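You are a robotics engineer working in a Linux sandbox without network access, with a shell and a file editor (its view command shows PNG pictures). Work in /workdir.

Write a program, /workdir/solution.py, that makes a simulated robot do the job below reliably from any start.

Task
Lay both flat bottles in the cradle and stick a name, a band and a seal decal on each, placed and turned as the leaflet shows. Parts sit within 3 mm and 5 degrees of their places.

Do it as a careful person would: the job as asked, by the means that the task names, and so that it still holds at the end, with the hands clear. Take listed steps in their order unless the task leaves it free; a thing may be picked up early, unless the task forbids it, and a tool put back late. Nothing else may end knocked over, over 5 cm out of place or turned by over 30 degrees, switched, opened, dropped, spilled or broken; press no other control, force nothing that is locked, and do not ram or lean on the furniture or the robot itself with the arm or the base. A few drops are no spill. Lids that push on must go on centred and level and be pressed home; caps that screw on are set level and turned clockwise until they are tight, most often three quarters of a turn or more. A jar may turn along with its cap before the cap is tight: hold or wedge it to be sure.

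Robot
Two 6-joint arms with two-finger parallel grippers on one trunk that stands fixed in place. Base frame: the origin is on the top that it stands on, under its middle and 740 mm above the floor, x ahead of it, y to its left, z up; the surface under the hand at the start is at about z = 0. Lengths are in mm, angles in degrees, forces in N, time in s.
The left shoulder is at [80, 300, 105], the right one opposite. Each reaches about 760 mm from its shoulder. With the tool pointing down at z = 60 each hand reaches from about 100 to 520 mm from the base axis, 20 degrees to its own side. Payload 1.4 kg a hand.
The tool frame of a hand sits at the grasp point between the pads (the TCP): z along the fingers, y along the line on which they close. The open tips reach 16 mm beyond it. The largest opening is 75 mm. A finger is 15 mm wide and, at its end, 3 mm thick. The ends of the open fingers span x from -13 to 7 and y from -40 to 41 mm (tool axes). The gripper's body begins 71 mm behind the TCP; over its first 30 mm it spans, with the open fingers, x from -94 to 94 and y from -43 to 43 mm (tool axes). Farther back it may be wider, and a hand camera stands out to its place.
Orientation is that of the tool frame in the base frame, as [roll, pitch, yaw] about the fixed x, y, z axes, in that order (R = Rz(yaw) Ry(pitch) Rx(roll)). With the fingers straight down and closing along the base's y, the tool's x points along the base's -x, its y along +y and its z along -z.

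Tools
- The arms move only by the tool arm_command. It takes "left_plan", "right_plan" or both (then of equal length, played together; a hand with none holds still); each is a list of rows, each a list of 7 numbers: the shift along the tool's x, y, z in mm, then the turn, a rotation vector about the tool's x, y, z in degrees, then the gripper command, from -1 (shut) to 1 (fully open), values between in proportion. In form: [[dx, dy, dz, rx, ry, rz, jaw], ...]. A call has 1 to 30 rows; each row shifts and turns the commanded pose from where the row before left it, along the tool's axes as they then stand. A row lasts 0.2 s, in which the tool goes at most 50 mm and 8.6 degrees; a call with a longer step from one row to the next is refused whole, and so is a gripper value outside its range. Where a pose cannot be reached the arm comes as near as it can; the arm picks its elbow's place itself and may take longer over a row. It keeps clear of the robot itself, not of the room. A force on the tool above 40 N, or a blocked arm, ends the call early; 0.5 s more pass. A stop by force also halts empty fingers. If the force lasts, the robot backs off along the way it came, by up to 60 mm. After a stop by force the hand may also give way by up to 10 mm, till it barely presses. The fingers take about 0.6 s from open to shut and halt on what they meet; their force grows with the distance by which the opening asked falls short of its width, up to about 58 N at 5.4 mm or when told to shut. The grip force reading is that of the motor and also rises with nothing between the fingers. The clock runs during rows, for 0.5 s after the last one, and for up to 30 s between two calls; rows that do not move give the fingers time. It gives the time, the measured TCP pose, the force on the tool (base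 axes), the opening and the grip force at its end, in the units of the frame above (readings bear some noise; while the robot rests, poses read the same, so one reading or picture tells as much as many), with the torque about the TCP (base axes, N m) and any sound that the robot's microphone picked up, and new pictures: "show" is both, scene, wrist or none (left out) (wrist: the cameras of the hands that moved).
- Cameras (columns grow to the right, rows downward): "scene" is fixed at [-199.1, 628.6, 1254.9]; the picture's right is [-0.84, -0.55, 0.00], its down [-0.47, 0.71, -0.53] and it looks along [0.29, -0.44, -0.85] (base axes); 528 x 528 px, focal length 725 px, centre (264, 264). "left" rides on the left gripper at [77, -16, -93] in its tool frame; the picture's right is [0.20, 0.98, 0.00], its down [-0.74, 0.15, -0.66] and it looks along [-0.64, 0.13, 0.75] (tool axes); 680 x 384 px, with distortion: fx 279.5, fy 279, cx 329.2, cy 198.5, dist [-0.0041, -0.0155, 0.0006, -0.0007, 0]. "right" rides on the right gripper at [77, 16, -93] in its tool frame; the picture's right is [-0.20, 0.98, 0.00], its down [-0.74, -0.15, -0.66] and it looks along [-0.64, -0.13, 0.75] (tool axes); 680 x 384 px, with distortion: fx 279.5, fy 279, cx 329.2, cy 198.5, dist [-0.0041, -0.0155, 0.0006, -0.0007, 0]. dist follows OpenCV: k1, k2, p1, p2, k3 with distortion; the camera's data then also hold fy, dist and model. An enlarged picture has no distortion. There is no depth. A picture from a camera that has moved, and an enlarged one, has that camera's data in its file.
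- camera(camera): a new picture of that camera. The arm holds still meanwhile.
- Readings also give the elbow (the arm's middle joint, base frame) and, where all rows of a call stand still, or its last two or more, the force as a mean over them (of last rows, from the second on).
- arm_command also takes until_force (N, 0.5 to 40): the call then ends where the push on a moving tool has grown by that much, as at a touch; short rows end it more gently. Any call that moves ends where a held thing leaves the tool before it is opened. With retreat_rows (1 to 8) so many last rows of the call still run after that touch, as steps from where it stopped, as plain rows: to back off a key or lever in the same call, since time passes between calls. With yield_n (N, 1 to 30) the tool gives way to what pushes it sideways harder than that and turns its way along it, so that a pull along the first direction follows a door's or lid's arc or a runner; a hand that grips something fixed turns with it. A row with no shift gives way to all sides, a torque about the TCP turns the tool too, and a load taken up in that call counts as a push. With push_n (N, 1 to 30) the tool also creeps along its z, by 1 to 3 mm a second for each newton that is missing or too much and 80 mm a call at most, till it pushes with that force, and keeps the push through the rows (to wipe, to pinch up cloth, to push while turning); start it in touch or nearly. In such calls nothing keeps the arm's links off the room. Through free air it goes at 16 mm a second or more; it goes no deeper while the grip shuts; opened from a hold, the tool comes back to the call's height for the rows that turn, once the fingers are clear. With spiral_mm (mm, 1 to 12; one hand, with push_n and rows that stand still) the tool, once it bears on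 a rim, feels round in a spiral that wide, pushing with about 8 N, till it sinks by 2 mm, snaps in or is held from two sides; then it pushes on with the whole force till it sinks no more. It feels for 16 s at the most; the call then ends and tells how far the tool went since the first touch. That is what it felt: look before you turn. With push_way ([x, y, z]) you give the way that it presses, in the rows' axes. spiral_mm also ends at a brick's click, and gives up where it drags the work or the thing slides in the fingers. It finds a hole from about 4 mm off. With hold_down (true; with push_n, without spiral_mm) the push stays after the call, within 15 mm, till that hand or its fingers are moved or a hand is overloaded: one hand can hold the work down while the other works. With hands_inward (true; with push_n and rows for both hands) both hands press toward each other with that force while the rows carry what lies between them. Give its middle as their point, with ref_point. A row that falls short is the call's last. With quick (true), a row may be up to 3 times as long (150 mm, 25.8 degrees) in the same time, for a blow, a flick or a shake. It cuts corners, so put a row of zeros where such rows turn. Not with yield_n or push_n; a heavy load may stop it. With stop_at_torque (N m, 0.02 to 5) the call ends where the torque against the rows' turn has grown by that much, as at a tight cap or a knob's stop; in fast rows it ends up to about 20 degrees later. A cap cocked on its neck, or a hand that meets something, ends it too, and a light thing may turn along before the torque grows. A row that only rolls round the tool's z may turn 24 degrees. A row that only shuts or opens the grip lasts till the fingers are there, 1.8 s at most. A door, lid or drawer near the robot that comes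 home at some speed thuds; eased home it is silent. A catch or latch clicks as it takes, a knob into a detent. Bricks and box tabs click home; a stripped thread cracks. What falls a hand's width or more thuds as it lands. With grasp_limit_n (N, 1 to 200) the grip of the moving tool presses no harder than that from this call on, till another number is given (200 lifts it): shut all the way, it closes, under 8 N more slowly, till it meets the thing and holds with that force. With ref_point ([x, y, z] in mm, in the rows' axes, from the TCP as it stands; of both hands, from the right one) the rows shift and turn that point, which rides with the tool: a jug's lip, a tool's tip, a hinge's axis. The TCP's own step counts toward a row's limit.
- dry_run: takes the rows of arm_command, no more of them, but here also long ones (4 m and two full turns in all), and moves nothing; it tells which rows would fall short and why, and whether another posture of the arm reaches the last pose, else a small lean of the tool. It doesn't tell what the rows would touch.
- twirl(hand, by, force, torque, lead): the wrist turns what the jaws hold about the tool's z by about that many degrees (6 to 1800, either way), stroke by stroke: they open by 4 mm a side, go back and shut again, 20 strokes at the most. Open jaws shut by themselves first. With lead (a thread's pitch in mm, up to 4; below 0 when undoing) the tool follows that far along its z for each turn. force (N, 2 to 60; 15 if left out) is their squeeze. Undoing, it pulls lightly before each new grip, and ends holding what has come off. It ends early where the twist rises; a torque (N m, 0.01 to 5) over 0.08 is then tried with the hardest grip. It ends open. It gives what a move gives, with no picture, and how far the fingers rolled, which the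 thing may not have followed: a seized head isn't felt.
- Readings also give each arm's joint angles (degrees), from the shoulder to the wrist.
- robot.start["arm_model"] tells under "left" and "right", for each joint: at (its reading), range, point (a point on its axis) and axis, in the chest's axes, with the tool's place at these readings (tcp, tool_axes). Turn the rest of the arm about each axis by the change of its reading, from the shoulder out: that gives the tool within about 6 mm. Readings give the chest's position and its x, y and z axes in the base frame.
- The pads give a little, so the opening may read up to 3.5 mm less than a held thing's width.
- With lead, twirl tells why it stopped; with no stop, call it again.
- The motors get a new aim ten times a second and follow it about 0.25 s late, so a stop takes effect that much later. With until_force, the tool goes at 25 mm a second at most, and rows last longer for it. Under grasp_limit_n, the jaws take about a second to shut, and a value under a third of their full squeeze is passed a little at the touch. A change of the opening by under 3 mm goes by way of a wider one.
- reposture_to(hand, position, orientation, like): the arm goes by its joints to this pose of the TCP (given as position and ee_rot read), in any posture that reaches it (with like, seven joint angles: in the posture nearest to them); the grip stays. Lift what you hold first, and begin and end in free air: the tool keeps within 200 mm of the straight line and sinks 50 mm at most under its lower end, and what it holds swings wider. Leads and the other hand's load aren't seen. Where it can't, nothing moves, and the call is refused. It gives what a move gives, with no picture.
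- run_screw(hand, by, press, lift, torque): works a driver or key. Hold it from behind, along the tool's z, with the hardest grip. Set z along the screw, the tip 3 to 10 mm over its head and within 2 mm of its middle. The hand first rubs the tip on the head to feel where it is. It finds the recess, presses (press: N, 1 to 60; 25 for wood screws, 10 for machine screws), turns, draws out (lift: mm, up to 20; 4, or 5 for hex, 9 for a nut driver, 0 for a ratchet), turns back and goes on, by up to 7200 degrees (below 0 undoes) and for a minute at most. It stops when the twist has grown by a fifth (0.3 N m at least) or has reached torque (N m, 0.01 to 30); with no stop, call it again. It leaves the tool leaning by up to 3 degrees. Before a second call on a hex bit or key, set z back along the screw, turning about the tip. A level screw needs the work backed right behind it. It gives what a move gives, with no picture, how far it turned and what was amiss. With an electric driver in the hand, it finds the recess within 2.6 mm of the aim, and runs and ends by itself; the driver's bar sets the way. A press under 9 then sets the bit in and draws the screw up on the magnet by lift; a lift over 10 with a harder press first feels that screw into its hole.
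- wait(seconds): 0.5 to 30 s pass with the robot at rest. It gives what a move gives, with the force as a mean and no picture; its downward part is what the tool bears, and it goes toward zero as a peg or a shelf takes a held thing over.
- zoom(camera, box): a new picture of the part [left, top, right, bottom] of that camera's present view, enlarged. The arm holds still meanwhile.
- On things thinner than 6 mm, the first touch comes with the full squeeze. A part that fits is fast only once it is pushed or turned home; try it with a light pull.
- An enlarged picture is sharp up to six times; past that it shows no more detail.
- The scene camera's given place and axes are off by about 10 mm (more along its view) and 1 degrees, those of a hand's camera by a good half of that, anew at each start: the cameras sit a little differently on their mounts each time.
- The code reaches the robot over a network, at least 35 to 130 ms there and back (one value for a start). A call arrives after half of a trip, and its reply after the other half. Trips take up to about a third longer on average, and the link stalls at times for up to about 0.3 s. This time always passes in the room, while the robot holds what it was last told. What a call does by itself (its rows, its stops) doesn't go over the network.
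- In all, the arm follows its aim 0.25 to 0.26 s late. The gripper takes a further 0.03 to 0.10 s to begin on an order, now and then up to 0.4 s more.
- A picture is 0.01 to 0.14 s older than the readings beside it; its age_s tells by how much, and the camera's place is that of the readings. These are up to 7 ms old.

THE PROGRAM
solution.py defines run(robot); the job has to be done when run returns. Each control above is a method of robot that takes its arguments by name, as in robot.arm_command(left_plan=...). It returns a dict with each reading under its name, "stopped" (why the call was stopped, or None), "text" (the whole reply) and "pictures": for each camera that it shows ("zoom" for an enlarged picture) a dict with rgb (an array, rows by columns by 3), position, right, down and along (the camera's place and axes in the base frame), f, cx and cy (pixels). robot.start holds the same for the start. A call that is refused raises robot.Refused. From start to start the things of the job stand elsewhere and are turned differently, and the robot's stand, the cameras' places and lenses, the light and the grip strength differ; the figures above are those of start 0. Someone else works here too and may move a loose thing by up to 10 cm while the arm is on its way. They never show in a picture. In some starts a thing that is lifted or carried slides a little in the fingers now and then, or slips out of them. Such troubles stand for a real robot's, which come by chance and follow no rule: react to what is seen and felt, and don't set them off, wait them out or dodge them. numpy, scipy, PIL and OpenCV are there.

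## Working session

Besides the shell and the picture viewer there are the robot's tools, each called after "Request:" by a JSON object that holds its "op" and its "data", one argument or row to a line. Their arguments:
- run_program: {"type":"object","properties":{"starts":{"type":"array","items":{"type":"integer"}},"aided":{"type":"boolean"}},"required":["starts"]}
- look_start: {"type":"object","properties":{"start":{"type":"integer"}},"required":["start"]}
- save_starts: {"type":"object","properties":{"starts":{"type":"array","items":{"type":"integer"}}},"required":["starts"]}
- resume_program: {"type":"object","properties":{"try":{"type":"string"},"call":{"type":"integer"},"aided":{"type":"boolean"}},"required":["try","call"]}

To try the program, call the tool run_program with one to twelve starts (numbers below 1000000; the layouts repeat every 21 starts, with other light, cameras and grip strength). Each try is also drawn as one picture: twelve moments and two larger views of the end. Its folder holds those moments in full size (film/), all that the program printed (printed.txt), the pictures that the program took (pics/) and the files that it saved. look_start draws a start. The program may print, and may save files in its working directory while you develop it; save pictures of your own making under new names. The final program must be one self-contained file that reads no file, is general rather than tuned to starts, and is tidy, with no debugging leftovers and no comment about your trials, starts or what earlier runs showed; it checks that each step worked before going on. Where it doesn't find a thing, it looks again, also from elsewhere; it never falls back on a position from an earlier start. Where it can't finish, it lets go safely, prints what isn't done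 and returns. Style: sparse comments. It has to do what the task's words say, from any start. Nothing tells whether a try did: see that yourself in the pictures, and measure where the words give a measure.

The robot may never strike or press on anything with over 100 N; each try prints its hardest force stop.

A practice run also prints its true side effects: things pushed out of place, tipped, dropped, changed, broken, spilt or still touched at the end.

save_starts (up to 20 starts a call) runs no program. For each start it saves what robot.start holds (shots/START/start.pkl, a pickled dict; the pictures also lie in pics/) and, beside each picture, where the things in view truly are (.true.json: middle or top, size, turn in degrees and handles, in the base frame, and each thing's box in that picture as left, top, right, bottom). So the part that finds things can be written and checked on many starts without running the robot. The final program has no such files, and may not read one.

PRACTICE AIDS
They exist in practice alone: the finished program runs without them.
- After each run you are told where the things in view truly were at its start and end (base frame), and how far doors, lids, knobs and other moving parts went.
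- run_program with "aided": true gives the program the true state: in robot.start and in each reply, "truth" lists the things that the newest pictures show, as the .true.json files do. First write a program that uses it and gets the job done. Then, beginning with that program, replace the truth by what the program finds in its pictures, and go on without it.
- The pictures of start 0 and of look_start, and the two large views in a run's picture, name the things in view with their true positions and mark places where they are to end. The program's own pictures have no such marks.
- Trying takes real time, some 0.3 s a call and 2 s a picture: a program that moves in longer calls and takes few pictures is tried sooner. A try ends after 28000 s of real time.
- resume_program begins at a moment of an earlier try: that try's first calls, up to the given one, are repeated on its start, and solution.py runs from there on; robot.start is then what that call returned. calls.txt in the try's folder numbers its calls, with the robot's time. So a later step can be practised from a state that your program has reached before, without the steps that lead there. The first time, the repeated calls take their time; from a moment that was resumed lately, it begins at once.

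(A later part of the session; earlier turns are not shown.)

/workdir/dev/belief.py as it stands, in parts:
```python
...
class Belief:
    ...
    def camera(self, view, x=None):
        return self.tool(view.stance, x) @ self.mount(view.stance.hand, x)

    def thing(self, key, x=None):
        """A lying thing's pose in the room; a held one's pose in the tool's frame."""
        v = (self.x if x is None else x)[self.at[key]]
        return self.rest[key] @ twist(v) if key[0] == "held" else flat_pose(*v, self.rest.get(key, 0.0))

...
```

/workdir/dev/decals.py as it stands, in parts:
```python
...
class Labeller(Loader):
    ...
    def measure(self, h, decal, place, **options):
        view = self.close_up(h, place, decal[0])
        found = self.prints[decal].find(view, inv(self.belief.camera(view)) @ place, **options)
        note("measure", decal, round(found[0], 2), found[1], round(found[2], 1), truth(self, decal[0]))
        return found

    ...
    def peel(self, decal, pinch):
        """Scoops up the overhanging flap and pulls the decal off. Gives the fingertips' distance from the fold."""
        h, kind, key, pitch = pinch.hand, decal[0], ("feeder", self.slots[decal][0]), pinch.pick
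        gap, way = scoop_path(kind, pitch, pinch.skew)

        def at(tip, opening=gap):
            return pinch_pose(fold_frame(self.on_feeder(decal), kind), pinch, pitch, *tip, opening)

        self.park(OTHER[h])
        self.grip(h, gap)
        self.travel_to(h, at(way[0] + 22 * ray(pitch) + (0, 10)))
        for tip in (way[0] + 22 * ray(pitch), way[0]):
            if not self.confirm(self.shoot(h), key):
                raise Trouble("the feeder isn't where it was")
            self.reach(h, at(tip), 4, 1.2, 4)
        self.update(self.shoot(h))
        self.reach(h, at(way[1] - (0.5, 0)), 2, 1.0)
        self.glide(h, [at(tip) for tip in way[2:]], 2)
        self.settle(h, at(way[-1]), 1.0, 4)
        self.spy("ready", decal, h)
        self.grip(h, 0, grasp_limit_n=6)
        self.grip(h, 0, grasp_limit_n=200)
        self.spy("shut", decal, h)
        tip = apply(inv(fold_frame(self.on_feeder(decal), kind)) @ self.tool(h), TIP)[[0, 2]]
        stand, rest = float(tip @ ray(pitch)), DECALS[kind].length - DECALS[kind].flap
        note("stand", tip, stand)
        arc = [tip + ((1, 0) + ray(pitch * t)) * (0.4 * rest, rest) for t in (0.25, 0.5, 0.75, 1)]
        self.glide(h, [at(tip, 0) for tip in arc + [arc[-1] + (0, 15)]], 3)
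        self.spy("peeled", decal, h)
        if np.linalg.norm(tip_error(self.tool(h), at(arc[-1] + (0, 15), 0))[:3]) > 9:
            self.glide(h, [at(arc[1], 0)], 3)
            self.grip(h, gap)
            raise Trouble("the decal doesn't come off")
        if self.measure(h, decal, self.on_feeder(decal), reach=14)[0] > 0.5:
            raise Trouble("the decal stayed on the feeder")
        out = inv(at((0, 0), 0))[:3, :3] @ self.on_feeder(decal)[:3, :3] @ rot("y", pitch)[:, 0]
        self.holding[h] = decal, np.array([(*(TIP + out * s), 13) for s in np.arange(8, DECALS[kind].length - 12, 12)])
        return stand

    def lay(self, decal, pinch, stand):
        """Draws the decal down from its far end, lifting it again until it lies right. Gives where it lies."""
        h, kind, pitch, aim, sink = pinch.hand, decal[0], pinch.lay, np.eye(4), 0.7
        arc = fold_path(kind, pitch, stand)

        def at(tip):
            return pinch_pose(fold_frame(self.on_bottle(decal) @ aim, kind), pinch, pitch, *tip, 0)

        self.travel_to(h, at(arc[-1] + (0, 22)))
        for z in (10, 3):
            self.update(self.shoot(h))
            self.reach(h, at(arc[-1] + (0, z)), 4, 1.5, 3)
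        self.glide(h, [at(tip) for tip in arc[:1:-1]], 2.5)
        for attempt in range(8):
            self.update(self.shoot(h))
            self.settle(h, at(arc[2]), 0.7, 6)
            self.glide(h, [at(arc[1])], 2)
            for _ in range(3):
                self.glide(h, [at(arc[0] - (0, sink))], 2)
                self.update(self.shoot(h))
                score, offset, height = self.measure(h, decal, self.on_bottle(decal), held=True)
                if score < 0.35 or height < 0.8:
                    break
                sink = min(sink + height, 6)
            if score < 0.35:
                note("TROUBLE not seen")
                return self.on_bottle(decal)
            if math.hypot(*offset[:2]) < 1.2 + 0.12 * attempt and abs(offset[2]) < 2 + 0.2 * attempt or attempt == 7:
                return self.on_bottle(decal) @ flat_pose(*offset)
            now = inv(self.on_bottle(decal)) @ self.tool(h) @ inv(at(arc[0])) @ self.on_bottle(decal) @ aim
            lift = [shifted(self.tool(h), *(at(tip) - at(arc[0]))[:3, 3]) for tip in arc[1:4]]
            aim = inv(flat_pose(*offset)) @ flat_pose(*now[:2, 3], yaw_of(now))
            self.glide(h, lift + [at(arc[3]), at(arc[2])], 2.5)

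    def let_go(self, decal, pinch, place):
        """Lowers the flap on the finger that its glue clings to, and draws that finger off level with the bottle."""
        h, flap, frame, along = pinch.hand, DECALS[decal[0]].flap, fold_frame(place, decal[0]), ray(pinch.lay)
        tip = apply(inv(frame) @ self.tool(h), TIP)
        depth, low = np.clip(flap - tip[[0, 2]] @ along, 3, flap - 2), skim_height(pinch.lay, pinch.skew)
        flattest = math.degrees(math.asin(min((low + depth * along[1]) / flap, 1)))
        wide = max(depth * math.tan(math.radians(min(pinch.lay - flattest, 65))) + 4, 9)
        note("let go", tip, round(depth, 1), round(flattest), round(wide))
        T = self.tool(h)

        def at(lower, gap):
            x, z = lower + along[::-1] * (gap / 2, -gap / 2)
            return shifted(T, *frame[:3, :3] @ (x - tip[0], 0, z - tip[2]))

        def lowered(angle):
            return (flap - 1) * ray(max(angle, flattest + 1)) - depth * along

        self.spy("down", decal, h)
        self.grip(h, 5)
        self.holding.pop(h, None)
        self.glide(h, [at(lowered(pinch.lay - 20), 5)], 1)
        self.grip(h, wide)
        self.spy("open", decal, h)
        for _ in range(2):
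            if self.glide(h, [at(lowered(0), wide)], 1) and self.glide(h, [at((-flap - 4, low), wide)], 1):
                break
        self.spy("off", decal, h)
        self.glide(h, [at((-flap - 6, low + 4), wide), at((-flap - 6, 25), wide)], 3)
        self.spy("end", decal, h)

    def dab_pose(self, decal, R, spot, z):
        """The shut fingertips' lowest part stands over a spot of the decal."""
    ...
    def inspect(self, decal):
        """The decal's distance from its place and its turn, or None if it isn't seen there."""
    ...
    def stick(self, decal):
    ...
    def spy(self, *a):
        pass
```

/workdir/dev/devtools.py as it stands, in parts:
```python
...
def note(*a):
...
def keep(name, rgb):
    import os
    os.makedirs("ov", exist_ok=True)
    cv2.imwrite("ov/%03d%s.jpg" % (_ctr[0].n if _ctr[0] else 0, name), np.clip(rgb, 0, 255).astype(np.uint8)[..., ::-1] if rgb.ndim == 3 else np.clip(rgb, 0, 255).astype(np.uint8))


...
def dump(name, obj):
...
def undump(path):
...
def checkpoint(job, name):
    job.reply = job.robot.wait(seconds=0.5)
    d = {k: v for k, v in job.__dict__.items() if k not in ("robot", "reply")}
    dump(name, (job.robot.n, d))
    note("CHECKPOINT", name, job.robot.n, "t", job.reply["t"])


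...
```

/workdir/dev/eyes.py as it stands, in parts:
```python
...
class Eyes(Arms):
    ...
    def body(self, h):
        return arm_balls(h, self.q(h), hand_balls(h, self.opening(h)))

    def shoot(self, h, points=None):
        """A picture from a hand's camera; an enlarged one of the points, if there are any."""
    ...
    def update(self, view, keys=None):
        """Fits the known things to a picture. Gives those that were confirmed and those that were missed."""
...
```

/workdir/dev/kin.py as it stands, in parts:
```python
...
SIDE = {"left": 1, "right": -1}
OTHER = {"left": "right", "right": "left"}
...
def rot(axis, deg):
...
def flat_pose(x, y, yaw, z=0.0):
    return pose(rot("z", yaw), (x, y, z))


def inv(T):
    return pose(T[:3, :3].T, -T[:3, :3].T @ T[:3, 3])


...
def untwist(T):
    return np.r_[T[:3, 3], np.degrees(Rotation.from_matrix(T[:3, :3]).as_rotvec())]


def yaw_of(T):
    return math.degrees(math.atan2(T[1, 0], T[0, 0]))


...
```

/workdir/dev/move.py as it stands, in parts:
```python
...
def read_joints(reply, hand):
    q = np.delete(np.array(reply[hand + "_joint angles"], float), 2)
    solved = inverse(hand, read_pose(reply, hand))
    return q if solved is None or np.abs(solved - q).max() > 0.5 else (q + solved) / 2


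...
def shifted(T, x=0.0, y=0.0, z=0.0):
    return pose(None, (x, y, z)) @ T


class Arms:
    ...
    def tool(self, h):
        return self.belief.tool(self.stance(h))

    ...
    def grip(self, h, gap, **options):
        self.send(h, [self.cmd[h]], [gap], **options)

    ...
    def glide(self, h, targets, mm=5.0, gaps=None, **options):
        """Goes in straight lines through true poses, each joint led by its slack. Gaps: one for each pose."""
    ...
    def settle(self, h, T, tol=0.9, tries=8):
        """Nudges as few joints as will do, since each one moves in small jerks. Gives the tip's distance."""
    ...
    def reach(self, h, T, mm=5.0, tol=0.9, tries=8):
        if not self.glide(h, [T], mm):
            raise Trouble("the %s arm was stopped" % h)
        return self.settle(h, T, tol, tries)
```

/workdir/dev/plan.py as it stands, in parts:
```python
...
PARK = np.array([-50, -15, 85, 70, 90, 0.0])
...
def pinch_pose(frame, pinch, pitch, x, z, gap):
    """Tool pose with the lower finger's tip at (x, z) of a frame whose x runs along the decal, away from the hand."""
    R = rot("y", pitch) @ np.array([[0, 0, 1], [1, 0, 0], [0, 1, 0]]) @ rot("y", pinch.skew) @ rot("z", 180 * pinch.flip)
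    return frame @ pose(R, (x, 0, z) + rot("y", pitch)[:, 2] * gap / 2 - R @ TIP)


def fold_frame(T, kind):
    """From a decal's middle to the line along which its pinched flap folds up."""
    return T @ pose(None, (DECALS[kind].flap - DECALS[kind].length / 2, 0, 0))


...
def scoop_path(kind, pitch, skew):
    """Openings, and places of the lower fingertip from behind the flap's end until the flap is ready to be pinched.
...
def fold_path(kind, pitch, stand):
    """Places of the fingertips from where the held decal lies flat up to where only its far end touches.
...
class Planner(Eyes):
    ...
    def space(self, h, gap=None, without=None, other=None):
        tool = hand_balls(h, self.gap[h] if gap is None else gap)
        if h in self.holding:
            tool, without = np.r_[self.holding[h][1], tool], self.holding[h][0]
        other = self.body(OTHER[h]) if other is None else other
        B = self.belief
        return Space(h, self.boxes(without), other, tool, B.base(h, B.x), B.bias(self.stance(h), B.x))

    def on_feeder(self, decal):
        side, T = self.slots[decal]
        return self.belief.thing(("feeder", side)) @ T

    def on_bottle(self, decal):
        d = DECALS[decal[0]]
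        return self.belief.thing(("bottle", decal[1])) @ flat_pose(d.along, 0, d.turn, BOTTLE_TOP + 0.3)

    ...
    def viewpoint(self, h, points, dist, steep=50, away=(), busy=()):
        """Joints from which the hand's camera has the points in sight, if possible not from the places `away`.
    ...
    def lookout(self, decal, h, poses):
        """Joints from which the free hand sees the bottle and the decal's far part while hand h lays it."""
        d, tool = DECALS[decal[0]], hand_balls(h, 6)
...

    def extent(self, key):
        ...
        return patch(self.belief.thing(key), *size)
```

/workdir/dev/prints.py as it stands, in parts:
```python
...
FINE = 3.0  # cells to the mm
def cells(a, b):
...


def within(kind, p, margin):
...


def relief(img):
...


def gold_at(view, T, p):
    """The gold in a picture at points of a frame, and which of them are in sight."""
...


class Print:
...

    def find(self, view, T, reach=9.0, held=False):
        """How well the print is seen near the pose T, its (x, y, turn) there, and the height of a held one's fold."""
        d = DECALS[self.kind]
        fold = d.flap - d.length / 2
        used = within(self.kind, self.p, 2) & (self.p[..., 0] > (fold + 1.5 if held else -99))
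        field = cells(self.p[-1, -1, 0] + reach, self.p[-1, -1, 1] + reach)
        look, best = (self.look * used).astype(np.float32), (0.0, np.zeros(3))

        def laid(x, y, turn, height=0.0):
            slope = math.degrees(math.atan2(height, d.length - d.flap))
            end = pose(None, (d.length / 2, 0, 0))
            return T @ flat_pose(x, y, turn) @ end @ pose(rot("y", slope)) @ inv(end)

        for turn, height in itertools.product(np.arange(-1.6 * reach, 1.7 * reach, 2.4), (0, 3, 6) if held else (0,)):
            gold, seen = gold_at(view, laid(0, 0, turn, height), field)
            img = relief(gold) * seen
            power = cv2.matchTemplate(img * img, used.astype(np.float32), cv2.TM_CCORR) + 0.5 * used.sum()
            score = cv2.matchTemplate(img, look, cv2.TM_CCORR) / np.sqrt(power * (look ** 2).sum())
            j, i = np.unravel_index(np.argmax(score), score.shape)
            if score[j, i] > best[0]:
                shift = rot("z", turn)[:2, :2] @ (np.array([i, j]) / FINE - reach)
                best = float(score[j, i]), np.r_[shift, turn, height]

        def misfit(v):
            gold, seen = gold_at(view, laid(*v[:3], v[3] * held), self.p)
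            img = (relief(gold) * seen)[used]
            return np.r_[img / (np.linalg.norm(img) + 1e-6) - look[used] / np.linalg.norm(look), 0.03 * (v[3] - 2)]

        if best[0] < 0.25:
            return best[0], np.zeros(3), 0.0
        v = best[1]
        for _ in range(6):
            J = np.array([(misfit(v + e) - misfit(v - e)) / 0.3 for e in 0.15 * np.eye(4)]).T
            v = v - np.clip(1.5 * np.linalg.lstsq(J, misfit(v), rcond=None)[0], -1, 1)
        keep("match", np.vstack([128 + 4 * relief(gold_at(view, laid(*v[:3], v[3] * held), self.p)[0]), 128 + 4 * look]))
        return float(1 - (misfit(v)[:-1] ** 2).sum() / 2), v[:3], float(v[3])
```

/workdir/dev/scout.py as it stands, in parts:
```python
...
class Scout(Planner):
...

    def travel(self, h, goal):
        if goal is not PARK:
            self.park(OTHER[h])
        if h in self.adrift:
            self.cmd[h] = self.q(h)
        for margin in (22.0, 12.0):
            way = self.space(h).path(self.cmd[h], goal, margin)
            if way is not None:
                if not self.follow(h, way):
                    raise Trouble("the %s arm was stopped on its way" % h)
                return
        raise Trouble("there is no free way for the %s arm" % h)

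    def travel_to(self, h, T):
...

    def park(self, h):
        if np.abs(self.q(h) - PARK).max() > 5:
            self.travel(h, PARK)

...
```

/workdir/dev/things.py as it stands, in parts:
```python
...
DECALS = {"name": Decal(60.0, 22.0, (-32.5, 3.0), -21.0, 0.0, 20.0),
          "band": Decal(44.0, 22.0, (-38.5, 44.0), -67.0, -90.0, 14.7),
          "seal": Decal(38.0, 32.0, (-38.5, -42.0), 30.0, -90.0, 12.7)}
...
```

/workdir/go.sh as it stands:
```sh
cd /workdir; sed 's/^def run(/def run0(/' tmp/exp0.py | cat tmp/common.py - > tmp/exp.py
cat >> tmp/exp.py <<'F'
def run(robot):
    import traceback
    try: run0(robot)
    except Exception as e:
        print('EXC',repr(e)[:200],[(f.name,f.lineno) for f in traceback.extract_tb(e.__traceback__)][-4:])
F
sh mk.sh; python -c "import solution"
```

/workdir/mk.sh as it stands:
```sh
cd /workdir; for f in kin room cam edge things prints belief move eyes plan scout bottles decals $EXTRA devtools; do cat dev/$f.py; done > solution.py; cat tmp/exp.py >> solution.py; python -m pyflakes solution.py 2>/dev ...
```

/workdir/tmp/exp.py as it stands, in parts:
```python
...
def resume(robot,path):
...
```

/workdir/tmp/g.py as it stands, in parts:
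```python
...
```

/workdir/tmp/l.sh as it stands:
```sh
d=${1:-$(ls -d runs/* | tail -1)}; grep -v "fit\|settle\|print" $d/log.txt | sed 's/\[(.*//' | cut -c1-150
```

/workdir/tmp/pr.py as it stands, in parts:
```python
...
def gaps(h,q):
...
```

```bash
cd /workdir && python - <<'E'
s=open('dev/plan.py').read()
s=s.replace("other = self.body(OTHER[h]) if other is None else other","other = self.body(OTHER[h]) + (0, 0, 0, 15) if other is None else other")
open('dev/plan.py','w').write(s)

s=open('dev/scout.py').read()
s=s.replace('''    def travel(self, h, goal):
        if goal is not PARK:
''','''    def travel(self, h, goal, alone=True):
        if alone:
''').replace("self.travel(h, PARK)","self.travel(h, PARK, False)")
open('dev/scout.py','w').write(s)

s=open('dev/prints.py').read()
a=s.index("    def find(")
s=s[:a]+'''    def find(self, view, T, reach=9.0, held=False):
        """How well the print is seen near the pose T, its (x, y, turn) there, and the height of a held one's fold.

        Of a held decal the far third lies flat, the middle third rises to the fold, and the flap doesn't count."""
        d = DECALS[self.kind]
        used = within(self.kind, self.p, 2) & (self.p[..., 0] > (1.5 - d.flap / 2 if held else -99))
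        rise = np.clip(0.5 - self.p[..., :1] / d.flap, 0, 1.2) * (0, 0, held)
        field = cells(self.p[-1, -1, 0] + reach, self.p[-1, -1, 1] + reach)
        look, best = (self.look * used).astype(np.float32), (0.0, np.zeros(4))
        for turn in np.arange(-1.6 * reach, 1.7 * reach, 2.4):
            gold, seen = gold_at(view, T @ flat_pose(0, 0, turn), field)
            img = relief(gold) * seen
            power = cv2.matchTemplate(img * img, used.astype(np.float32), cv2.TM_CCORR) + 0.5 * used.sum()
            score = cv2.matchTemplate(img, look, cv2.TM_CCORR) / np.sqrt(power * (look ** 2).sum())
            j, i = np.unravel_index(np.argmax(score), score.shape)
            if score[j, i] > best[0]:
                shift = rot("z", turn)[:2, :2] @ (np.array([i, j]) / FINE - reach)
                best = float(score[j, i]), np.r_[shift, turn, 1.0]

        def misfit(v):
            gold, seen = gold_at(view, T @ flat_pose(*v[:3]), self.p + rise * v[3])
            img = (relief(gold) * seen)[used]
            return np.r_[img / (np.linalg.norm(img) + 1e-6) - look[used] / np.linalg.norm(look), 0.04 * (v[3] - 1)]

        if best[0] < 0.25:
            return best[0], np.zeros(3), 0.0
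        v = best[1]
        for _ in range(8):
            J = np.array([(misfit(v + e) - misfit(v - e)) / 0.3 for e in 0.15 * np.eye(4)]).T
            v = v - np.clip(1.5 * np.linalg.lstsq(J, misfit(v), rcond=None)[0], -1, 1)
            v[3] = max(v[3], -0.3)
        keep("match", np.vstack([128 + 4 * relief(gold_at(view, T @ flat_pose(*v[:3]), self.p + rise * v[3])[0]), 128 + 4 * look]))
        return float(1 - (misfit(v)[:-1] ** 2).sum() / 2), v[:3], float(v[3])
'''
open('dev/prints.py','w').write(s)

s=open('dev/decals.py').read()
s=s.replace('''        gap, way = scoop_path(kind, pitch, pinch.skew)

        def at(tip, opening=gap):
            return pinch_pose(fold_frame(self.on_feeder(decal), kind), pinch, pitch, *tip, opening)

        self.park(OTHER[h])
        self.grip(h, gap)
''','''        gaps, way = scoop_path(kind, pitch, pinch.skew)

        def at(tip):
            return pinch_pose(fold_frame(self.on_feeder(decal), kind), pinch, pitch, *tip, self.gap[h])

        self.park(OTHER[h])
        self.grip(h, gaps[0])
''')
s=s.replace('''        self.glide(h, [at(tip) for tip in way[2:]], 2)
        self.settle(h, at(way[-1]), 1.0, 4)
        self.spy("ready", decal, h)
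        self.grip(h, 0, grasp_limit_n=6)
        self.grip(h, 0, grasp_limit_n=200)
''','''        self.glide(h, [at(tip) for tip in way[2:-1]], 2)
        for gap in gaps[1:]:
            self.reach(h, at(way[-1]), 2, 1.0, 4)
            self.spy("ready", decal, h)
            self.grip(h, gap, grasp_limit_n=6)
        self.grip(h, 0, grasp_limit_n=200)
''')
s=s.replace("at(tip, 0)","at(tip)").replace("at(arc[-1] + (0, 15), 0)","at(arc[-1] + (0, 15))").replace("at(arc[1], 0)","at(arc[1])").replace("self.grip(h, gap)\n            raise","self.grip(h, gaps[0])\n            raise").replace("at((0, 0), 0)","at((0, 0))")
a=s.index("    def lay("); b=s.index("    def let_go")
s=s[:a]+'''    def lay(self, decal, pinch, stand):
        """Draws the decal down from its far end, lifting it again until it lies right. Gives where it lies."""
        h, kind, pitch, aim = pinch.hand, decal[0], pinch.lay, np.eye(4)
        arc = fold_path(kind, pitch, stand)

        def at(tip):
            return pinch_pose(fold_frame(self.on_bottle(decal) @ aim, kind), pinch, pitch, *tip, 0)

        self.travel_to(h, at(arc[-1] + (0, 22)))
        cost, eye, q = self.lookout(decal, h, [at(tip) for tip in (arc[0], arc[-1] + (0, 22), (-DECALS[kind].flap - 6, 25))])
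        note("lookout", cost)
        if cost < 130:
            self.travel(eye, q, False)
            self.update(self.shoot(eye))
        else:
            eye = h
        for z in (10, 3):
            self.update(self.shoot(h))
            self.reach(h, at(arc[-1] + (0, z)), 4, 1.5, 3)
        self.glide(h, [at(tip) for tip in arc[:1:-1]], 2.5)
        for attempt in range(8):
            self.update(self.shoot(h))
            self.settle(h, at(arc[2]), 0.7, 6)
            self.glide(h, [at(arc[1]), at(arc[0] - (0, 0.5))], 2)
            self.update(self.shoot(h))
            self.measure(h, decal, self.on_bottle(decal), held=True)
            self.update(self.shoot(eye))
            score, offset, height = self.measure(eye, decal, self.on_bottle(decal), held=True)
            self.eye = eye
            if score < 0.35:
                note("TROUBLE not seen")
                return self.on_bottle(decal)
            if math.hypot(*offset[:2]) < 1.1 + 0.12 * attempt and abs(offset[2]) < 2 + 0.2 * attempt or attempt == 7:
                return self.on_bottle(decal) @ flat_pose(*offset)
            now = inv(self.on_bottle(decal)) @ self.tool(h) @ inv(at(arc[0])) @ self.on_bottle(decal) @ aim
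            note("now", untwist(now), "aim", untwist(aim))
            lift = [shifted(self.tool(h), *(at(tip) - at(arc[0]))[:3, 3]) for tip in arc[1:4]]
            aim = inv(flat_pose(*offset)) @ flat_pose(*now[:2, 3], yaw_of(now))
            self.glide(h, lift + [at(arc[3]), at(arc[2])], 2.5)

'''+s[b:]
s=s.replace('''        self.spy("end", decal, h)
''','''        self.spy("end", decal, h)
        self.measure(self.eye, decal, self.on_bottle(decal), held=True)
''')
s=s.replace('note("measure", decal,','note("measure", h[0], decal,')
open('dev/decals.py','w').write(s)
E
cat > tmp/exp0.py <<'E'
def run(robot):
    best=None
    for s in (4,12,17):
        p=f'/workdir/runs/046_start{s}/bottles.pkl'
        n,d=undump(p)
        e=sum(np.abs(d['cmd'][h]-read_joints(robot.start,h)).sum() for h in SIDE)
        if best is None or e<best[0]: best=e,p
    J=resume(robot,best[1])
    for kind in DECALS:
        for side in SIDE:
            J.stick((kind,side)); checkpoint(J,kind+side)
    for kind in DECALS:
        for side in SIDE: print(kind,side,np.round(J.inspect((kind,side)) or 99,1))
    for h in SIDE: J.park(h)
E
sh go.sh
```

```text
(no output)
```

Request:
{"op": "resume_program", "data": {
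  "try": "046_start4",
  "call": 137,
  "aided": true
}}

```text
start 4: the program ran to its end; ended at 973 s after 528 calls; force stops 0; side effects: none; picture: runs/056_start4/film.png
truly, at the start (base frame, mm): flat red bottle middle [314.0, 345.0, 17.0], turned -78.0 degrees; band decal middle [194.0, 223.0, 75.0], turned -4.0 degrees; name decal middle [197.0, 182.0, 75.0], turned -94.0 degrees; blue seal decal middle [187.0, 138.0, 75.0], turned -4.0 degrees; flat red bottle middle [270.0, -455.0, 17.0], turned -71.0 degrees; band decal middle [266.0, -183.0, 75.0], turned -7.0 degrees; name decal middle [267.0, -225.0, 75.0], turned -97.0 degrees; green seal decal middle [255.0, -269.0, 75.0], turned -7.0 degrees; decal feeder middle [299.0, -232.0, 38.0], turned -97.0 degrees; name decal carton middle [560.0, -390.0, 35.0], turned -87.0 degrees; decal feeder middle [229.0, 176.0, 38.0], turned -94.0 degrees; leaflet middle [512.0, -58.0, 133.0], turned -87.0 degrees; decal squeegee middle [315.0, -60.0, 30.0], turned -90.0 degrees; seal decal carton middle [550.0, -565.0, 35.0], turned -95.0 degrees
truly, at the end (base frame, mm): flat red bottle middle [168.0, 8.0, 43.0], turned -90.0 degrees; band decal middle [213.0, 223.0, 76.0], turned -2.0 degrees; name decal middle [149.0, 9.0, 60.0], turned -90.0 degrees; blue seal decal middle [199.0, 4.0, 60.0], turned -91.0 degrees; flat red bottle middle [167.0, -128.0, 43.0], turned -90.0 degrees; band decal middle [101.0, -129.0, 60.0], turned -90.0 degrees; name decal middle [148.0, -128.0, 60.0], turned -91.0 degrees; green seal decal middle [199.0, -128.0, 60.0], turned -90.0 degrees; decal feeder middle [299.0, -232.0, 38.0], turned -97.0 degrees; seal decal carton middle [550.0,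 -565.0, 35.0], turned -95.0 degrees; decal feeder middle [229.0, 176.0, 38.0], turned -94.0 degrees; name decal carton middle [560.0, -390.0, 35.0], turned -87.0 degrees
334 TROUBLE ('band', 'left') the decal stayed on the feeder
359 TROUBLE ('band', 'left') the decal stayed on the feeder
390 TROUBLE ('band', 'left') the decal stayed on the feeder
393 TROUBLE ('band', 'left') no hand can carry it there
name left [1.7 0.6]
name right [2.1 0.4]
band left 99
band right [1.4 0.1]
seal left [3.9 1.2]
seal right [1.3 0.1]
```

```bash
cd /workdir && sh tmp/l.sh | grep -v "bear\|dab" | cut -c1-125; cd runs/056_start4/ov; python /workdir/tmp/g.py 4 0.47 3[2-8]*spy*
```

```text
142 measure r ('name', 'left') 0.98 [0.1  0.   0.11] 1.0 
142 ('name', 'left') (np.float64(14.156425576489408), Pinch(hand='left', flip=0, skew=0, pick=70, lay=60))
157 spy ready ([202, 182, 84], -94.0, 0) gap 25.1 tip [189.6 185.8  89.7] F [-0.5, 0.5, -0.6]
160 spy ready ([201, 182, 84], -94.0, 0) gap 12.2 tip [182.7 186.8  87.4] F [0.2, -0.2, 0.2]
163 spy shut ([204, 181, 85], -94.0, 2) gap 0.5 tip [182.5 186.8  87.4] F [0.1, -1.0, 0.4]
163 stand [-3.28 12.09] 12.485592291621831
165 spy peeled ([203, 181, 117], -94.0, 71) gap 0.5 tip [194.3 186.9 139.9] F [-0.2, 0.4, -0.5]
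166 measure l ('name', 'left') 0.2 [0. 0. 0.] 0.0 
167 lookout 43.44169588057394
179 measure l ('name', 'left') 0.88 [2.18 0.74 0.99] -0.3 
181 measure r ('name', 'left') 0.97 [2.01 0.26 1.07] -0.1 
181 now [ 0.27  1.22  1.68 -0.1   0.02  0.06] aim [0. 0. 0. 0. 0. 0.]
191 measure l ('name', 'left') 0.89 [ 0.33  0.92 -0.53] -0.3 
193 measure r ('name', 'left') 0.97 [ 0.19  0.66 -0.4 ] -0.1 
193 let go [-8.95  1.12 11.94] 5.2 17 9
194 spy down ([153, 9, 69], -90.0, 0) gap 0.8 tip [130.3  13.1  72.2] F [-0.4, -0.2, 0.6]
198 spy open ([150, 9, 66], -90.0, 0) gap 9.7 tip [130.7  13.7  68.8] F [-0.2, 0.6, 0.7]
201 spy off ([148, 10, 60], -91.0, 0) gap 9.7 tip [119.5  12.6  65.6] F [0.2, 1.2, 0.8]
203 spy end ([148, 10, 60], -91.0, 0) gap 9.7 tip [117.1  13.4  85.8] F [0.4, 1.0, -0.4]
204 measure r ('name', 'left') 0.98 [-0.09  0.68 -0.48] 0.2 
209 measure l ('name', 'left') 0.94 [ 0.45  1.26 -0.38] 1.0 
226 CHECKPOINT nameleft 226 t 343.4
229 measure l ('name', 'right') 0.94 [-0.02 -0.11 -0.02] 1.0 
229 ('name', 'right') (np.float64(7.470765062289943), Pinch(hand='right', flip=1, skew=0, pick=50, lay=65))
243 spy ready ([268, -225, 81], -97.0, 0) gap 11.6 tip [ 253.5 -217.9   85.3] F [-0.3, 0.2, 0.2]
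246 spy shut ([270, -225, 83], -97.0, 1) gap 0.0 tip [ 253.4 -218.1   84.9] F [-1.1, 0.0, 0.0]
246 stand [-7.07  9.6 ] 11.902536393245512
248 spy peeled ([268, -226, 114], -97.0, 51) gap 0.0 tip [ 259.1 -218.3  131.9] F [0.1, -0.7, -0.8]
249 measure r ('name', 'right') 0.16 [0. 0. 0.] 0.0 
250 lookout 55.12188668499033
263 measure r ('name', 'right') 0.85 [ 2.09 -1.67 -0.2 ] -0.1 
265 measure l ('name', 'right') 0.94 [ 1.04 -1.06 -0.22] -0.3 
265 now [ 1.57 -1.24  0.81 -0.14 -0.17 -0.06] aim [0. 0. 0. 0. 0. 0.]
272 measure r ('name', 'right') 0.86 [ 1.03 -1.6   0.07] -0.2 
274 measure l ('name', 'right') 0.94 [ 0.44 -1.04 -0.02] -0.3 
274 let go [-5.05 -0.28 11.73] 7.2 23 11
275 spy down ([153, -128, 69], -90.0, 0) gap 0.0 tip [ 135.3 -125.2   72. ] F [-0.8, 0.9, 3.5]
279 spy open ([150, -129, 66], -90.0, 12) gap 11.1 tip [ 132.6 -126.    66.5] F [0.6, 0.8, 0.4]
282 spy off ([148, -129, 61], -90.0, 0) gap 11.1 tip [ 121.2 -124.5   64.2] F [-0.7, -1.4, -0.5]
284 spy end ([148, -129, 61], -90.0, 0) gap 11.1 tip [ 118.4 -124.5   86.2] F [-0.1, 0.3, -1.5]
285 measure l ('name', 'right') 0.93 [ 1.26 -1.99  0.3 ] -0.0 
290 measure r ('name', 'right') 0.88 [ 1.97 -1.42 -0.26] 1.0 
307 CHECKPOINT nameright 307 t 470.1
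310 measure r ('band', 'left') 0.97 [-0.02  0.02 -0.11] 1.0 
310 ('band', 'left') (9.76, Pinch(hand='left', flip=0, skew=0, pick=70, lay=50))
325 spy ready ([202, 224, 76], -2.0, 1) gap 25.1 tip [189.6 226.   84.1] F [-1.1, 0.3, 0.2]
328 spy ready ([202, 224, 76], -2.0, 1) gap 11.9 tip [183.3 227.   82.4] F [-0.1, -0.2, 1.0]
331 spy shut ([202, 224, 76], -2.0, 1) gap 0.0 tip [183.2 227.1  82.3] F [0.4, -0.5, 1.1]
331 stand [-1.79  7.04] 7.226061284977331
333 spy peeled ([202, 224, 76], -2.0, 1) gap 0.0 tip [191.6 228.5 124.5] F [-0.9, -0.8, 0.2]
334 measure l ('band', 'left') 0.95 [8.27 2.44 2.14] 1.0 
334 TROUBLE ('band', 'left') the decal stayed on the feeder
337 measure l ('band', 'left') 0.96 [7.27 0.94 2.57] 1.0 
337 ('band', 'left') (9.76, Pinch(hand='left', flip=0, skew=0, pick=70, lay=50))
350 spy ready ([210, 223, 75], -2.0, 0) gap 25.1 tip [197.1 226.7  84.1] F [0.8, 0.2, -0.1]
353 spy ready ([210, 223, 75], -2.0, 0) gap 11.9 tip [190.7 226.7  81.9] F [1.4, 0.4, 0.5]
356 spy shut ([210, 223, 75], -2.0, 0) gap 0.0 tip [190.8 226.8  81.8] F [0.1, 0.9, -0.2]
356 stand [-1.47  6.54] 6.645189035101887
358 spy peeled ([210, 223, 75], -2.0, 0) gap 0.0 tip [198.5 228.5 124.5] F [-0.5, 0.6, -0.4]
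359 measure l ('band', 'left') 0.97 [8.81 0.18 0.39] 1.0 
359 TROUBLE ('band', 'left') the decal stayed on the feeder
362 measure l ('band', 'left') 0.96 [ 8.12 -0.05  0.28] 1.0 
362 ('band', 'left') (5.86, Pinch(hand='left', flip=0, skew=0, pick=65, lay=50))
379 spy ready ([213, 223, 76], -2.0, 0) gap 20.0 tip [203.2 227.8  84.3] F [-0.7, 0.6, -0.4]
384 spy ready ([213, 223, 76], -2.0, 0) gap 10.0 tip [197.8 226.5  82.4] F [-0.1, -1.1, 0.2]
387 spy shut ([213, 223, 76], -2.0, 0) gap 0.0 tip [198.  226.7  82.4] F [-0.2, -0.4, -0.3]
387 stand [-2.36  7.13] 7.457083760074703
389 spy peeled ([213, 223, 76], -2.0, 0) gap 0.0 tip [204.8 227.6 123.7] F [0.0, 0.7, -0.6]
390 measure l ('band', 'left') 0.95 [ 3.93 -0.05 -0.11] 1.0 
390 TROUBLE ('band', 'left') the decal stayed on the feeder
393 measure l ('band', 'left') 0.95 [ 3.46 -0.37 -0.44] 1.0 
393 TROUBLE ('band', 'left') no hand can carry it there
394 CHECKPOINT bandleft 394 t 589.0
397 measure l ('band', 'right') 0.89 [-0.19 -0.04 -0.18] 1.0 
397 ('band', 'right') (8.41, Pinch(hand='left', flip=0, skew=-15, pick=50, lay=50))
422 spy ready ([266, -183, 78], -7.0, 0) gap 13.0 tip [ 257.4 -177.9   80.9] F [-0.1, 0.4, 0.0]
425 spy shut ([268, -183, 81], -7.0, 0) gap 0.8 tip [ 257.6 -176.8   82.2] F [-0.6, -0.5, 0.9]
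425 stand [-4.14  6.95] 7.9880424079840795
427 spy peeled ([268, -183, 111], -7.0, 50) gap 0.8 tip [ 262.6 -177.1  122.3] F [-0.4, 1.2, -0.3]
428 measure l ('band', 'right') 0.15 [0. 0. 0.] 0.0 
429 lookout 19.57822219762369
446 measure l ('band', 'right') 0.35 [ 1.66 -3.13  5.32] 1.6 
448 measure r ('band', 'right') 0.85 [-0.63 -0.55 -0.37] 1.9 
448 let go [-4.79  0.18  7.27] 6.1 30 9
449 spy down ([101, -129, 67], -90.0, 1) gap 0.8 tip [ 103.4 -112.1   67.6] F [0.2, -1.0, 0.4]
453 spy open ([101, -129, 65], -90.0, 14) gap 8.4 tip [ 103.  -113.3   66. ] F [0.4, -0.1, 0.8]
456 spy off ([101, -128, 61], -90.0, 1) gap 8.4 tip [ 102.4 -100.8   63.4] F [-0.1, -1.4, -0.4]
458 spy end ([101, -128, 61], -90.0, 1) gap 8.4 tip [103.  -98.8  85.1] F [-0.6, 0.4, -0.8]
459 measure r ('band', 'right') 0.9 [ 0.64 -0.36 -0.32] 0.9 
464 measure r ('band', 'right') 0.8 [ 1.42  0.04 -0.99] 1.0 
481 CHECKPOINT bandright 481 t 709.5
484 measure r ('seal', 'left') 0.99 [-0.11  0.07 -0.02] 1.0 
484 ('seal', 'left') (5.41, Pinch(hand='left', flip=0, skew=15, pick=50, lay=50))
499 spy ready ([188, 138, 79], -4.0, 0) gap 13.2 tip [178.9 141.7  80.4] F [0.7, 1.1, -0.1]
502 spy shut ([190, 138, 81], -5.0, 2) gap 0.0 tip [177.5 141.7  80.1] F [1.9, 1.3, -0.1]
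502 stand [-2.96  4.8 ] 5.578042271311341
504 spy peeled ([189, 136, 105], -4.0, 51) gap 0.0 tip [181.7 140.6 113.8] F [0.0, 0.3, -1.4]
505 measure l ('seal', 'left') 0.14 [0. 0. 0.] 0.0 
506 lookout 37.84381326280483
518 measure l ('seal', 'left') 0.58 [ 0.22 -0.18 -0.98] 0.7 
520 measure r ('seal', 'left') 0.99 [ 0.44  0.13 -0.17] 1.5 
520 let go [-3.68 -0.29  4.67] 6.8 39 9
521 spy down ([199, 6, 66], -90.0, 5) gap 0.0 tip [199.4  21.8  65. ] F [0.8, 1.0, 0.7]
525 spy open ([199, 4, 64], -89.0, 15) gap 9.2 tip [199.9  19.1  65.8] F [0.5, -0.3, -0.2]
528 spy off ([199, 4, 63], -90.0, 11) gap 9.2 tip [199.3  30.7  67. ] F [-0.7, -1.6, 0.3]
530 spy end ([199, 4, 63], -90.0, 11) gap 9.2 tip [200.2  33.6  87.8] F [-0.7, -0.7, -0.5]
531 measure r ('seal', 'left') 0.95 [3.45 0.73 0.11] 2.5 
536 measure l ('seal', 'left') 0.73 [ 4.13  1.54 -3.17] 1.0 
553 CHECKPOINT sealleft 553 t 820.3
557 measure r ('seal', 'right') 0.97 [-0.01 -0.2  -0.04] 1.0 
557 ('seal', 'right') (25.950448933927905, Pinch(hand='right', flip=0, skew=30, pick=55, lay=70))
572 spy ready ([257, -269, 80], -7.0, 0) gap 17.0 tip [ 254.  -263.    82.8] F [0.0, 0.5, -1.4]
577 spy ready ([259, -270, 79], -11.0, 12) gap 8.6 tip [ 251.6 -262.3   82. ] F [0.0, 0.5, -0.2]
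580 spy shut ([259, -269, 80], -9.0, 15) gap 0.0 tip [ 250.7 -261.1   81.8] F [0.7, -0.6, 1.6]
580 stand [-2.76  6.51] 6.915892533873343
582 spy peeled ([259, -269, 106], -10.0, 56) gap 0.0 tip [ 254.6 -263.   117.3] F [-0.3, 0.3, -0.4]
583 measure r ('seal', 'right') 0.14 [0. 0. 0.] 0.0 
585 lookout 341.7760051904488
596 measure r ('seal', 'right') 0.79 [ 1.16 -0.89 -1.24] -0.3 
598 measure r ('seal', 'right') 0.79 [ 1.16 -0.81 -1.12] -0.3 
598 now [-0.24 -0.06  2.47 -0.02  0.05 -0.05] aim [0. 0. 0. 0. 0. 0.]
606 measure r ('seal', 'right') 0.79 [ 1.09  0.41 -0.01] -0.2 
608 measure r ('seal', 'right') 0.79 [1.09 0.42 0.01] -0.3 
608 let go [-3.73  0.42  8.83] 3.1 32 9
609 spy down ([199, -132, 66], -90.0, 1) gap 0.0 tip [ 201.5 -114.8   69.1] F [0.6, -0.6, 1.8]
613 spy open ([199, -130, 65], -90.0, 0) gap 8.1 tip [ 201.8 -115.2   67.5] F [0.2, -0.2, 1.4]
616 spy off ([199, -129, 60], -90.0, 0) gap 8.1 tip [ 201.2 -106.2   66.3] F [-0.2, -1.0, 0.1]
618 spy end ([199, -129, 60], -90.0, 0) gap 8.1 tip [ 201.3 -103.3   86.2] F [-0.1, -0.4, -1.0]
619 measure r ('seal', 'right') 0.86 [ 1.41  1.14 -0.14] -0.1 
623 measure r ('seal', 'right') 0.87 [ 0.78  1.61 -0.14] 1.0 
640 CHECKPOINT sealright 640 t 941.3
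643 measure r ('name', 'left') 0.97 [ 1.32  1.07 -0.64] 1.0 
646 measure r ('name', 'right') 0.93 [ 1.78 -1.12 -0.4 ] 1.0 
649 measure r ('band', 'left') 0.29 [-4.37 -9.26 -0.08] 1.0 
652 measure r ('band', 'left') 0.23 [0. 0. 0.] 0.0 
655 measure r ('band', 'left') 0.25 [0. 0. 0.] 0.0 
658 measure r ('band', 'right') 0.94 [1.28 0.59 0.11] 1.0 
661 measure r ('seal', 'left') 0.96 [ 3.85  0.1  -1.17] 1.0 
664 measure r ('seal', 'right') 0.97 [ 1.11  0.76 -0.11] 1.0 
```

View /workdir/tmp/a.png

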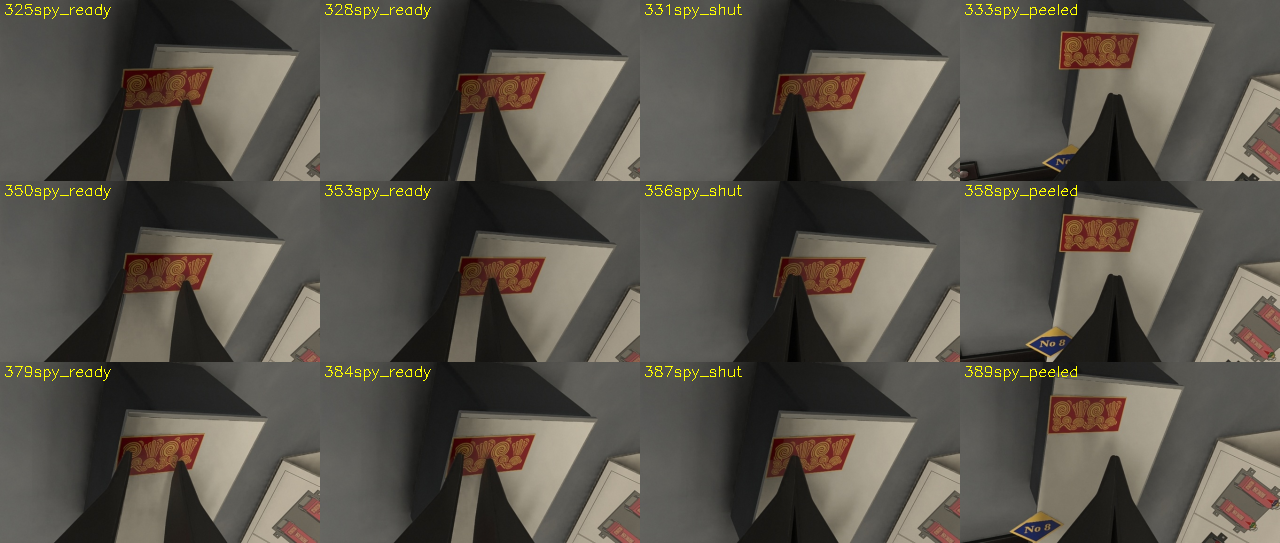

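```bash
cd /workdir && grep -h "Pinch(\|stand\|TROUBLE" runs/04[0-6]*/log.txt runs/03[6-9]*/log.txt | sed 's/np.float64([0-9.]*), //' | cut -c1-130 | head -90; sed -n '/^def pinch_depth/,/^def fold_path/p' old/plan_046.py; sed -n '/def peel/,/note("stand"/p' old/decals_046.py
```

```text
147 Pinch(hand='left', flip=0, skew=0, pick=65, lay=60)
166 stand [-3.6  -0.48  7.85] 8.63286933723725
203 Pinch(hand='left', flip=0, skew=0, pick=65, lay=50)
221 stand [0.39 0.52 7.99] 7.082005194593617
257 Pinch(hand='left', flip=0, skew=15, pick=50, lay=55)
276 stand [-3.74  0.    4.17] 5.600985070380765
254 Pinch(hand='left', flip=0, skew=15, pick=50, lay=50)
271 stand [-3.61  0.8   4.52] 5.781190933218713
301 Pinch(hand='right', flip=1, skew=0, pick=50, lay=65)
320 stand [-3.94 -1.66  6.54] 7.54060466158776
135 ('name', 'left') (5.86, Pinch(hand='left', flip=0, skew=0, pick=50, lay=65))
151 stand [-4.95  6.48] 8.14977841011047
204 ('name', 'right') (Pinch(hand='right', flip=1, skew=0, pick=50, lay=70))
224 stand [-4.15  4.23] 5.907273220111179
291 TROUBLE ('name', 'right') the decal isn't seen under the fingers
303 TROUBLE ('name', 'right') the decal is no longer on its feeder
307 ('band', 'left') (1.06, Pinch(hand='left', flip=0, skew=0, pick=55, lay=50))
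323 stand [-3.28  6.45] 7.164329300572097
377 ('band', 'right') (13.66, Pinch(hand='left', flip=0, skew=-30, pick=50, lay=50))
399 stand [-2.82  3.95] 4.83760810936651
404 TROUBLE bottle not confirmed
407 TROUBLE bottle not confirmed
414 TROUBLE ('band', 'right') the decal isn't seen under the fingers
429 TROUBLE ('band', 'right') the decal is no longer on its feeder
441 ('seal', 'left') (5.41, Pinch(hand='left', flip=0, skew=15, pick=50, lay=50))
460 stand [-3.59  5.18] 6.272319571199376
508 ('seal', 'right') (19.91, Pinch(hand='right', flip=1, skew=15, pick=50, lay=75))
513 TROUBLE ('seal', 'right') the feeder isn't where it was
520 ('seal', 'right') (19.91, Pinch(hand='right', flip=1, skew=15, pick=50, lay=75))
524 TROUBLE ('seal', 'right') the feeder isn't where it was
531 ('seal', 'right') (19.91, Pinch(hand='right', flip=1, skew=15, pick=50, lay=75))
534 TROUBLE ('seal', 'right') the feeder isn't where it was
551 ('seal', 'right') (19.91, Pinch(hand='right', flip=1, skew=15, pick=50, lay=75))
571 stand [-2.15  3.18] 3.8190985267493334
576 TROUBLE bottle not confirmed
578 TROUBLE bottle not confirmed
639 TROUBLE ('seal', 'right') no hand can press the decal on
141 ('name', 'left') (Pinch(hand='left', flip=0, skew=0, pick=50, lay=65))
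159 stand [-5.52  5.72] 7.926244683669563
163 TROUBLE ('name', 'left') the decal doesn't come off
171 ('name', 'left') (Pinch(hand='left', flip=0, skew=0, pick=55, lay=65))
187 stand [-4.64  5.81] 7.421421475459176
191 TROUBLE ('name', 'left') the decal doesn't come off
197 ('name', 'left') (Pinch(hand='right', flip=1, skew=15, pick=60, lay=60))
220 stand [-5.13  8.79] 10.176522785374983
224 TROUBLE ('name', 'left') the decal doesn't come off
228 ('name', 'left') (Pinch(hand='left', flip=0, skew=0, pick=65, lay=65))
248 stand [-3.41  5.81] 6.704360471608598
252 TROUBLE ('name', 'left') the decal doesn't come off
257 ('name', 'right') (16.46, Pinch(hand='left', flip=0, skew=-30, pick=50, lay=60))
290 stand [-5.08  9.49] 10.531094305631214
351 TROUBLE ('band', 'left') no hand can carry it there
355 ('band', 'right') (8.41, Pinch(hand='left', flip=0, skew=-15, pick=50, lay=50))
379 stand [-3.91  6.95] 7.833307626026441
384 TROUBLE bottle not confirmed
387 TROUBLE bottle not confirmed
453 ('seal', 'left') (10.927385198955458, Pinch(hand='left', flip=0, skew=0, pick=50, lay=45))
475 stand [-2.83  4.21] 5.046651494490944
489 TROUBLE ('seal', 'left') the decal isn't seen under the fingers
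502 TROUBLE ('seal', 'left') the decal is no longer on its feeder
506 ('seal', 'right') (26.71, Pinch(hand='right', flip=1, skew=15, pick=55, lay=80))
521 stand [-2.93  4.92] 5.711139457663543
140 ('name', 'left') (15.46, Pinch(hand='left', flip=0, skew=0, pick=70, lay=65))
159 stand [-0.02  7.78] 7.319324816344973
210 ('name', 'right') (Pinch(hand='right', flip=1, skew=0, pick=50, lay=65))
230 stand [-6.    4.53] 7.331186921706812
303 TROUBLE ('name', 'right') the decal isn't seen under the fingers
315 TROUBLE ('name', 'right') the decal is no longer on its feeder
319 ('band', 'left') (9.76, Pinch(hand='left', flip=0, skew=0, pick=70, lay=50))
342 stand [ 4.08 10.35] 8.329480727722725
353 TROUBLE ('band', 'left') the decal isn't seen under the fingers
373 TROUBLE ('band', 'left') the decal is no longer on its feeder
377 ('band', 'right') (8.41, Pinch(hand='left', flip=0, skew=-15, pick=50, lay=50))
399 stand [-1.74  6.93] 6.431960442778929
499 ('seal', 'left') (5.41, Pinch(hand='left', flip=0, skew=15, pick=50, lay=50))
517 stand [-3.4   4.67] 5.7647645420889315
526 TROUBLE bottle not confirmed
637 ('seal', 'right') (22.555749630121316, Pinch(hand='right', flip=1, skew=30, pick=55, lay=70))
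658 stand [-2.64  3.36] 4.261619835134188
661 TROUBLE ('seal', 'right') the decal stayed on the feeder
664 ('seal', 'right') (22.744094331339543, Pinch(hand='right', flip=1, skew=30, pick=55, lay=70))
684 stand [-3.73  9.62] 10.02157451320033
def pinch_depth(kind, pitch, skew):
    """Opening for the scoop, and how far the flap's end reaches past the middle of the fingertips."""
    flap, (back, up), corner = DECALS[kind].flap, ray(pitch), 6 * abs(math.sin(math.radians(skew)))
    gap = 2 * flap * math.sin(math.radians(pitch - RAISE))
    return gap, min(0.58 * flap, flap - 3.5 - corner, (-gap * back - 0.8) / up - corner)


def scoop_path(kind, pitch, skew):
    """Opening, and places of the lower fingertip from behind the flap's end to where the flap is partly raised."""
    gap, depth = pinch_depth(kind, pitch, skew)
    way = [DECALS[kind].flap * ray(RAISE * t) - depth * ray(pitch) for t in np.linspace(0, 1, 4)]
    return gap, [way[0] - (6, 0), *way]


def fold_path(kind, pitch, stand):
    def peel(self, decal, pinch):
        """Scoops up the overhanging flap and pulls the decal off. Gives the fingertips' distance from the fold."""
        h, kind, key, pitch = pinch.hand, decal[0], ("feeder", self.slots[decal][0]), pinch.pick
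        gap, way = scoop_path(kind, pitch, pinch.skew)

        def at(tip, opening=gap):
            return pinch_pose(fold_frame(self.on_feeder(decal), kind), pinch, pitch, *tip, opening)

        self.park(OTHER[h])
        self.grip(h, gap)
        self.travel_to(h, at(way[0] + 22 * ray(pitch) + (0, 10)))
        for tip in (way[0] + 22 * ray(pitch), way[0]):
            if not self.confirm(self.shoot(h), key):
                raise Trouble("the feeder isn't where it was")
            self.reach(h, at(tip), 4, 1.2, 4)
        self.update(self.shoot(h))
        self.reach(h, at(way[1] - (0.5, 0)), 2, 1.0)
        self.glide(h, [at(tip) for tip in way[2:]], 2)
        self.settle(h, at(way[-1]), 1.0, 4)
        self.spy("ready", decal, h)
        self.grip(h, 0)
        self.spy("shut", decal, h)
        tip = apply(inv(fold_frame(self.on_feeder(decal), kind)) @ self.tool(h), TIP)[[0, 2]]
        stand, rest = float(tip @ ray(pitch)), DECALS[kind].length - DECALS[kind].flap
        note("stand", tip, stand)
```

```bash
cd /workdir && cat > tmp/exp0.py <<'E'
def run(robot):
    J=resume(robot,'/workdir/runs/056_start4/sealright.pkl')
    out=[]; places=[]
    for k in range(14):
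        key=('bottle','right'); pts=J.extent(key)
        if k<12:
            o=[J.viewpoint(h,pts,190,(12,55,55,55,55,55)[k%6],[p for p in places for _ in range(2)]) for h in SIDE]
            _,h,q=min(o,key=lambda o:o[0])
        else: _,h,q=J.viewpoint(list(SIDE)[k%2],pts,170,8)
        J.travel(h,q); v=J.shoot(h); J.update(v); places.append(v.told[:3,3])
        z=J.shoot(h,pts); v.maps={}; z.maps={}
        out.append((v,z,inv(J.belief.camera(v))@J.belief.thing(key)))
    dump('views',(out,J.prints,J.belief))
E
sh go.sh
```

```text
(no output)
```

Request:
{"op": "resume_program", "data": {
  "try": "056_start4",
  "call": 640,
  "aided": true
}}

```text
start 4: the program ran to its end; ended at 1044 s after 52 calls; force stops 0; side effects: none; picture: runs/057_start4/film.png
truly, at the start (base frame, mm): flat red bottle middle [314.0, 345.0, 17.0], turned -78.0 degrees; band decal middle [194.0, 223.0, 75.0], turned -4.0 degrees; name decal middle [197.0, 182.0, 75.0], turned -94.0 degrees; blue seal decal middle [187.0, 138.0, 75.0], turned -4.0 degrees; flat red bottle middle [270.0, -455.0, 17.0], turned -71.0 degrees; band decal middle [266.0, -183.0, 75.0], turned -7.0 degrees; name decal middle [267.0, -225.0, 75.0], turned -97.0 degrees; green seal decal middle [255.0, -269.0, 75.0], turned -7.0 degrees; decal feeder middle [299.0, -232.0, 38.0], turned -97.0 degrees; name decal carton middle [560.0, -390.0, 35.0], turned -87.0 degrees; decal feeder middle [229.0, 176.0, 38.0], turned -94.0 degrees; leaflet middle [512.0, -58.0, 133.0], turned -87.0 degrees; decal squeegee middle [315.0, -60.0, 30.0], turned -90.0 degrees; seal decal carton middle [550.0, -565.0, 35.0], turned -95.0 degrees
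truly, at the end (base frame, mm): flat red bottle middle [168.0, 8.0, 43.0], turned -90.0 degrees; name decal middle [149.0, 9.0, 60.0], turned -90.0 degrees; blue seal decal middle [199.0, 4.0, 60.0], turned -91.0 degrees; flat red bottle middle [167.0, -128.0, 43.0], turned -90.0 degrees; band decal middle [101.0, -129.0, 60.0], turned -90.0 degrees; name decal middle [148.0, -128.0, 60.0], turned -91.0 degrees; green seal decal middle [199.0, -128.0, 60.0], turned -90.0 degrees; decal feeder middle [299.0, -232.0, 38.0], turned -97.0 degrees; decal squeegee middle [315.0, -60.0, 30.0], turned -90.0 degrees; leaflet middle [512.0, -58.0, 133.0], turned -87.0 degrees; decal feeder middle [229.0, 176.0, 38.0], turned -94.0 degrees; name decal carton middle [560.0, -390.0, 35.0], turned -87.0 degrees
```

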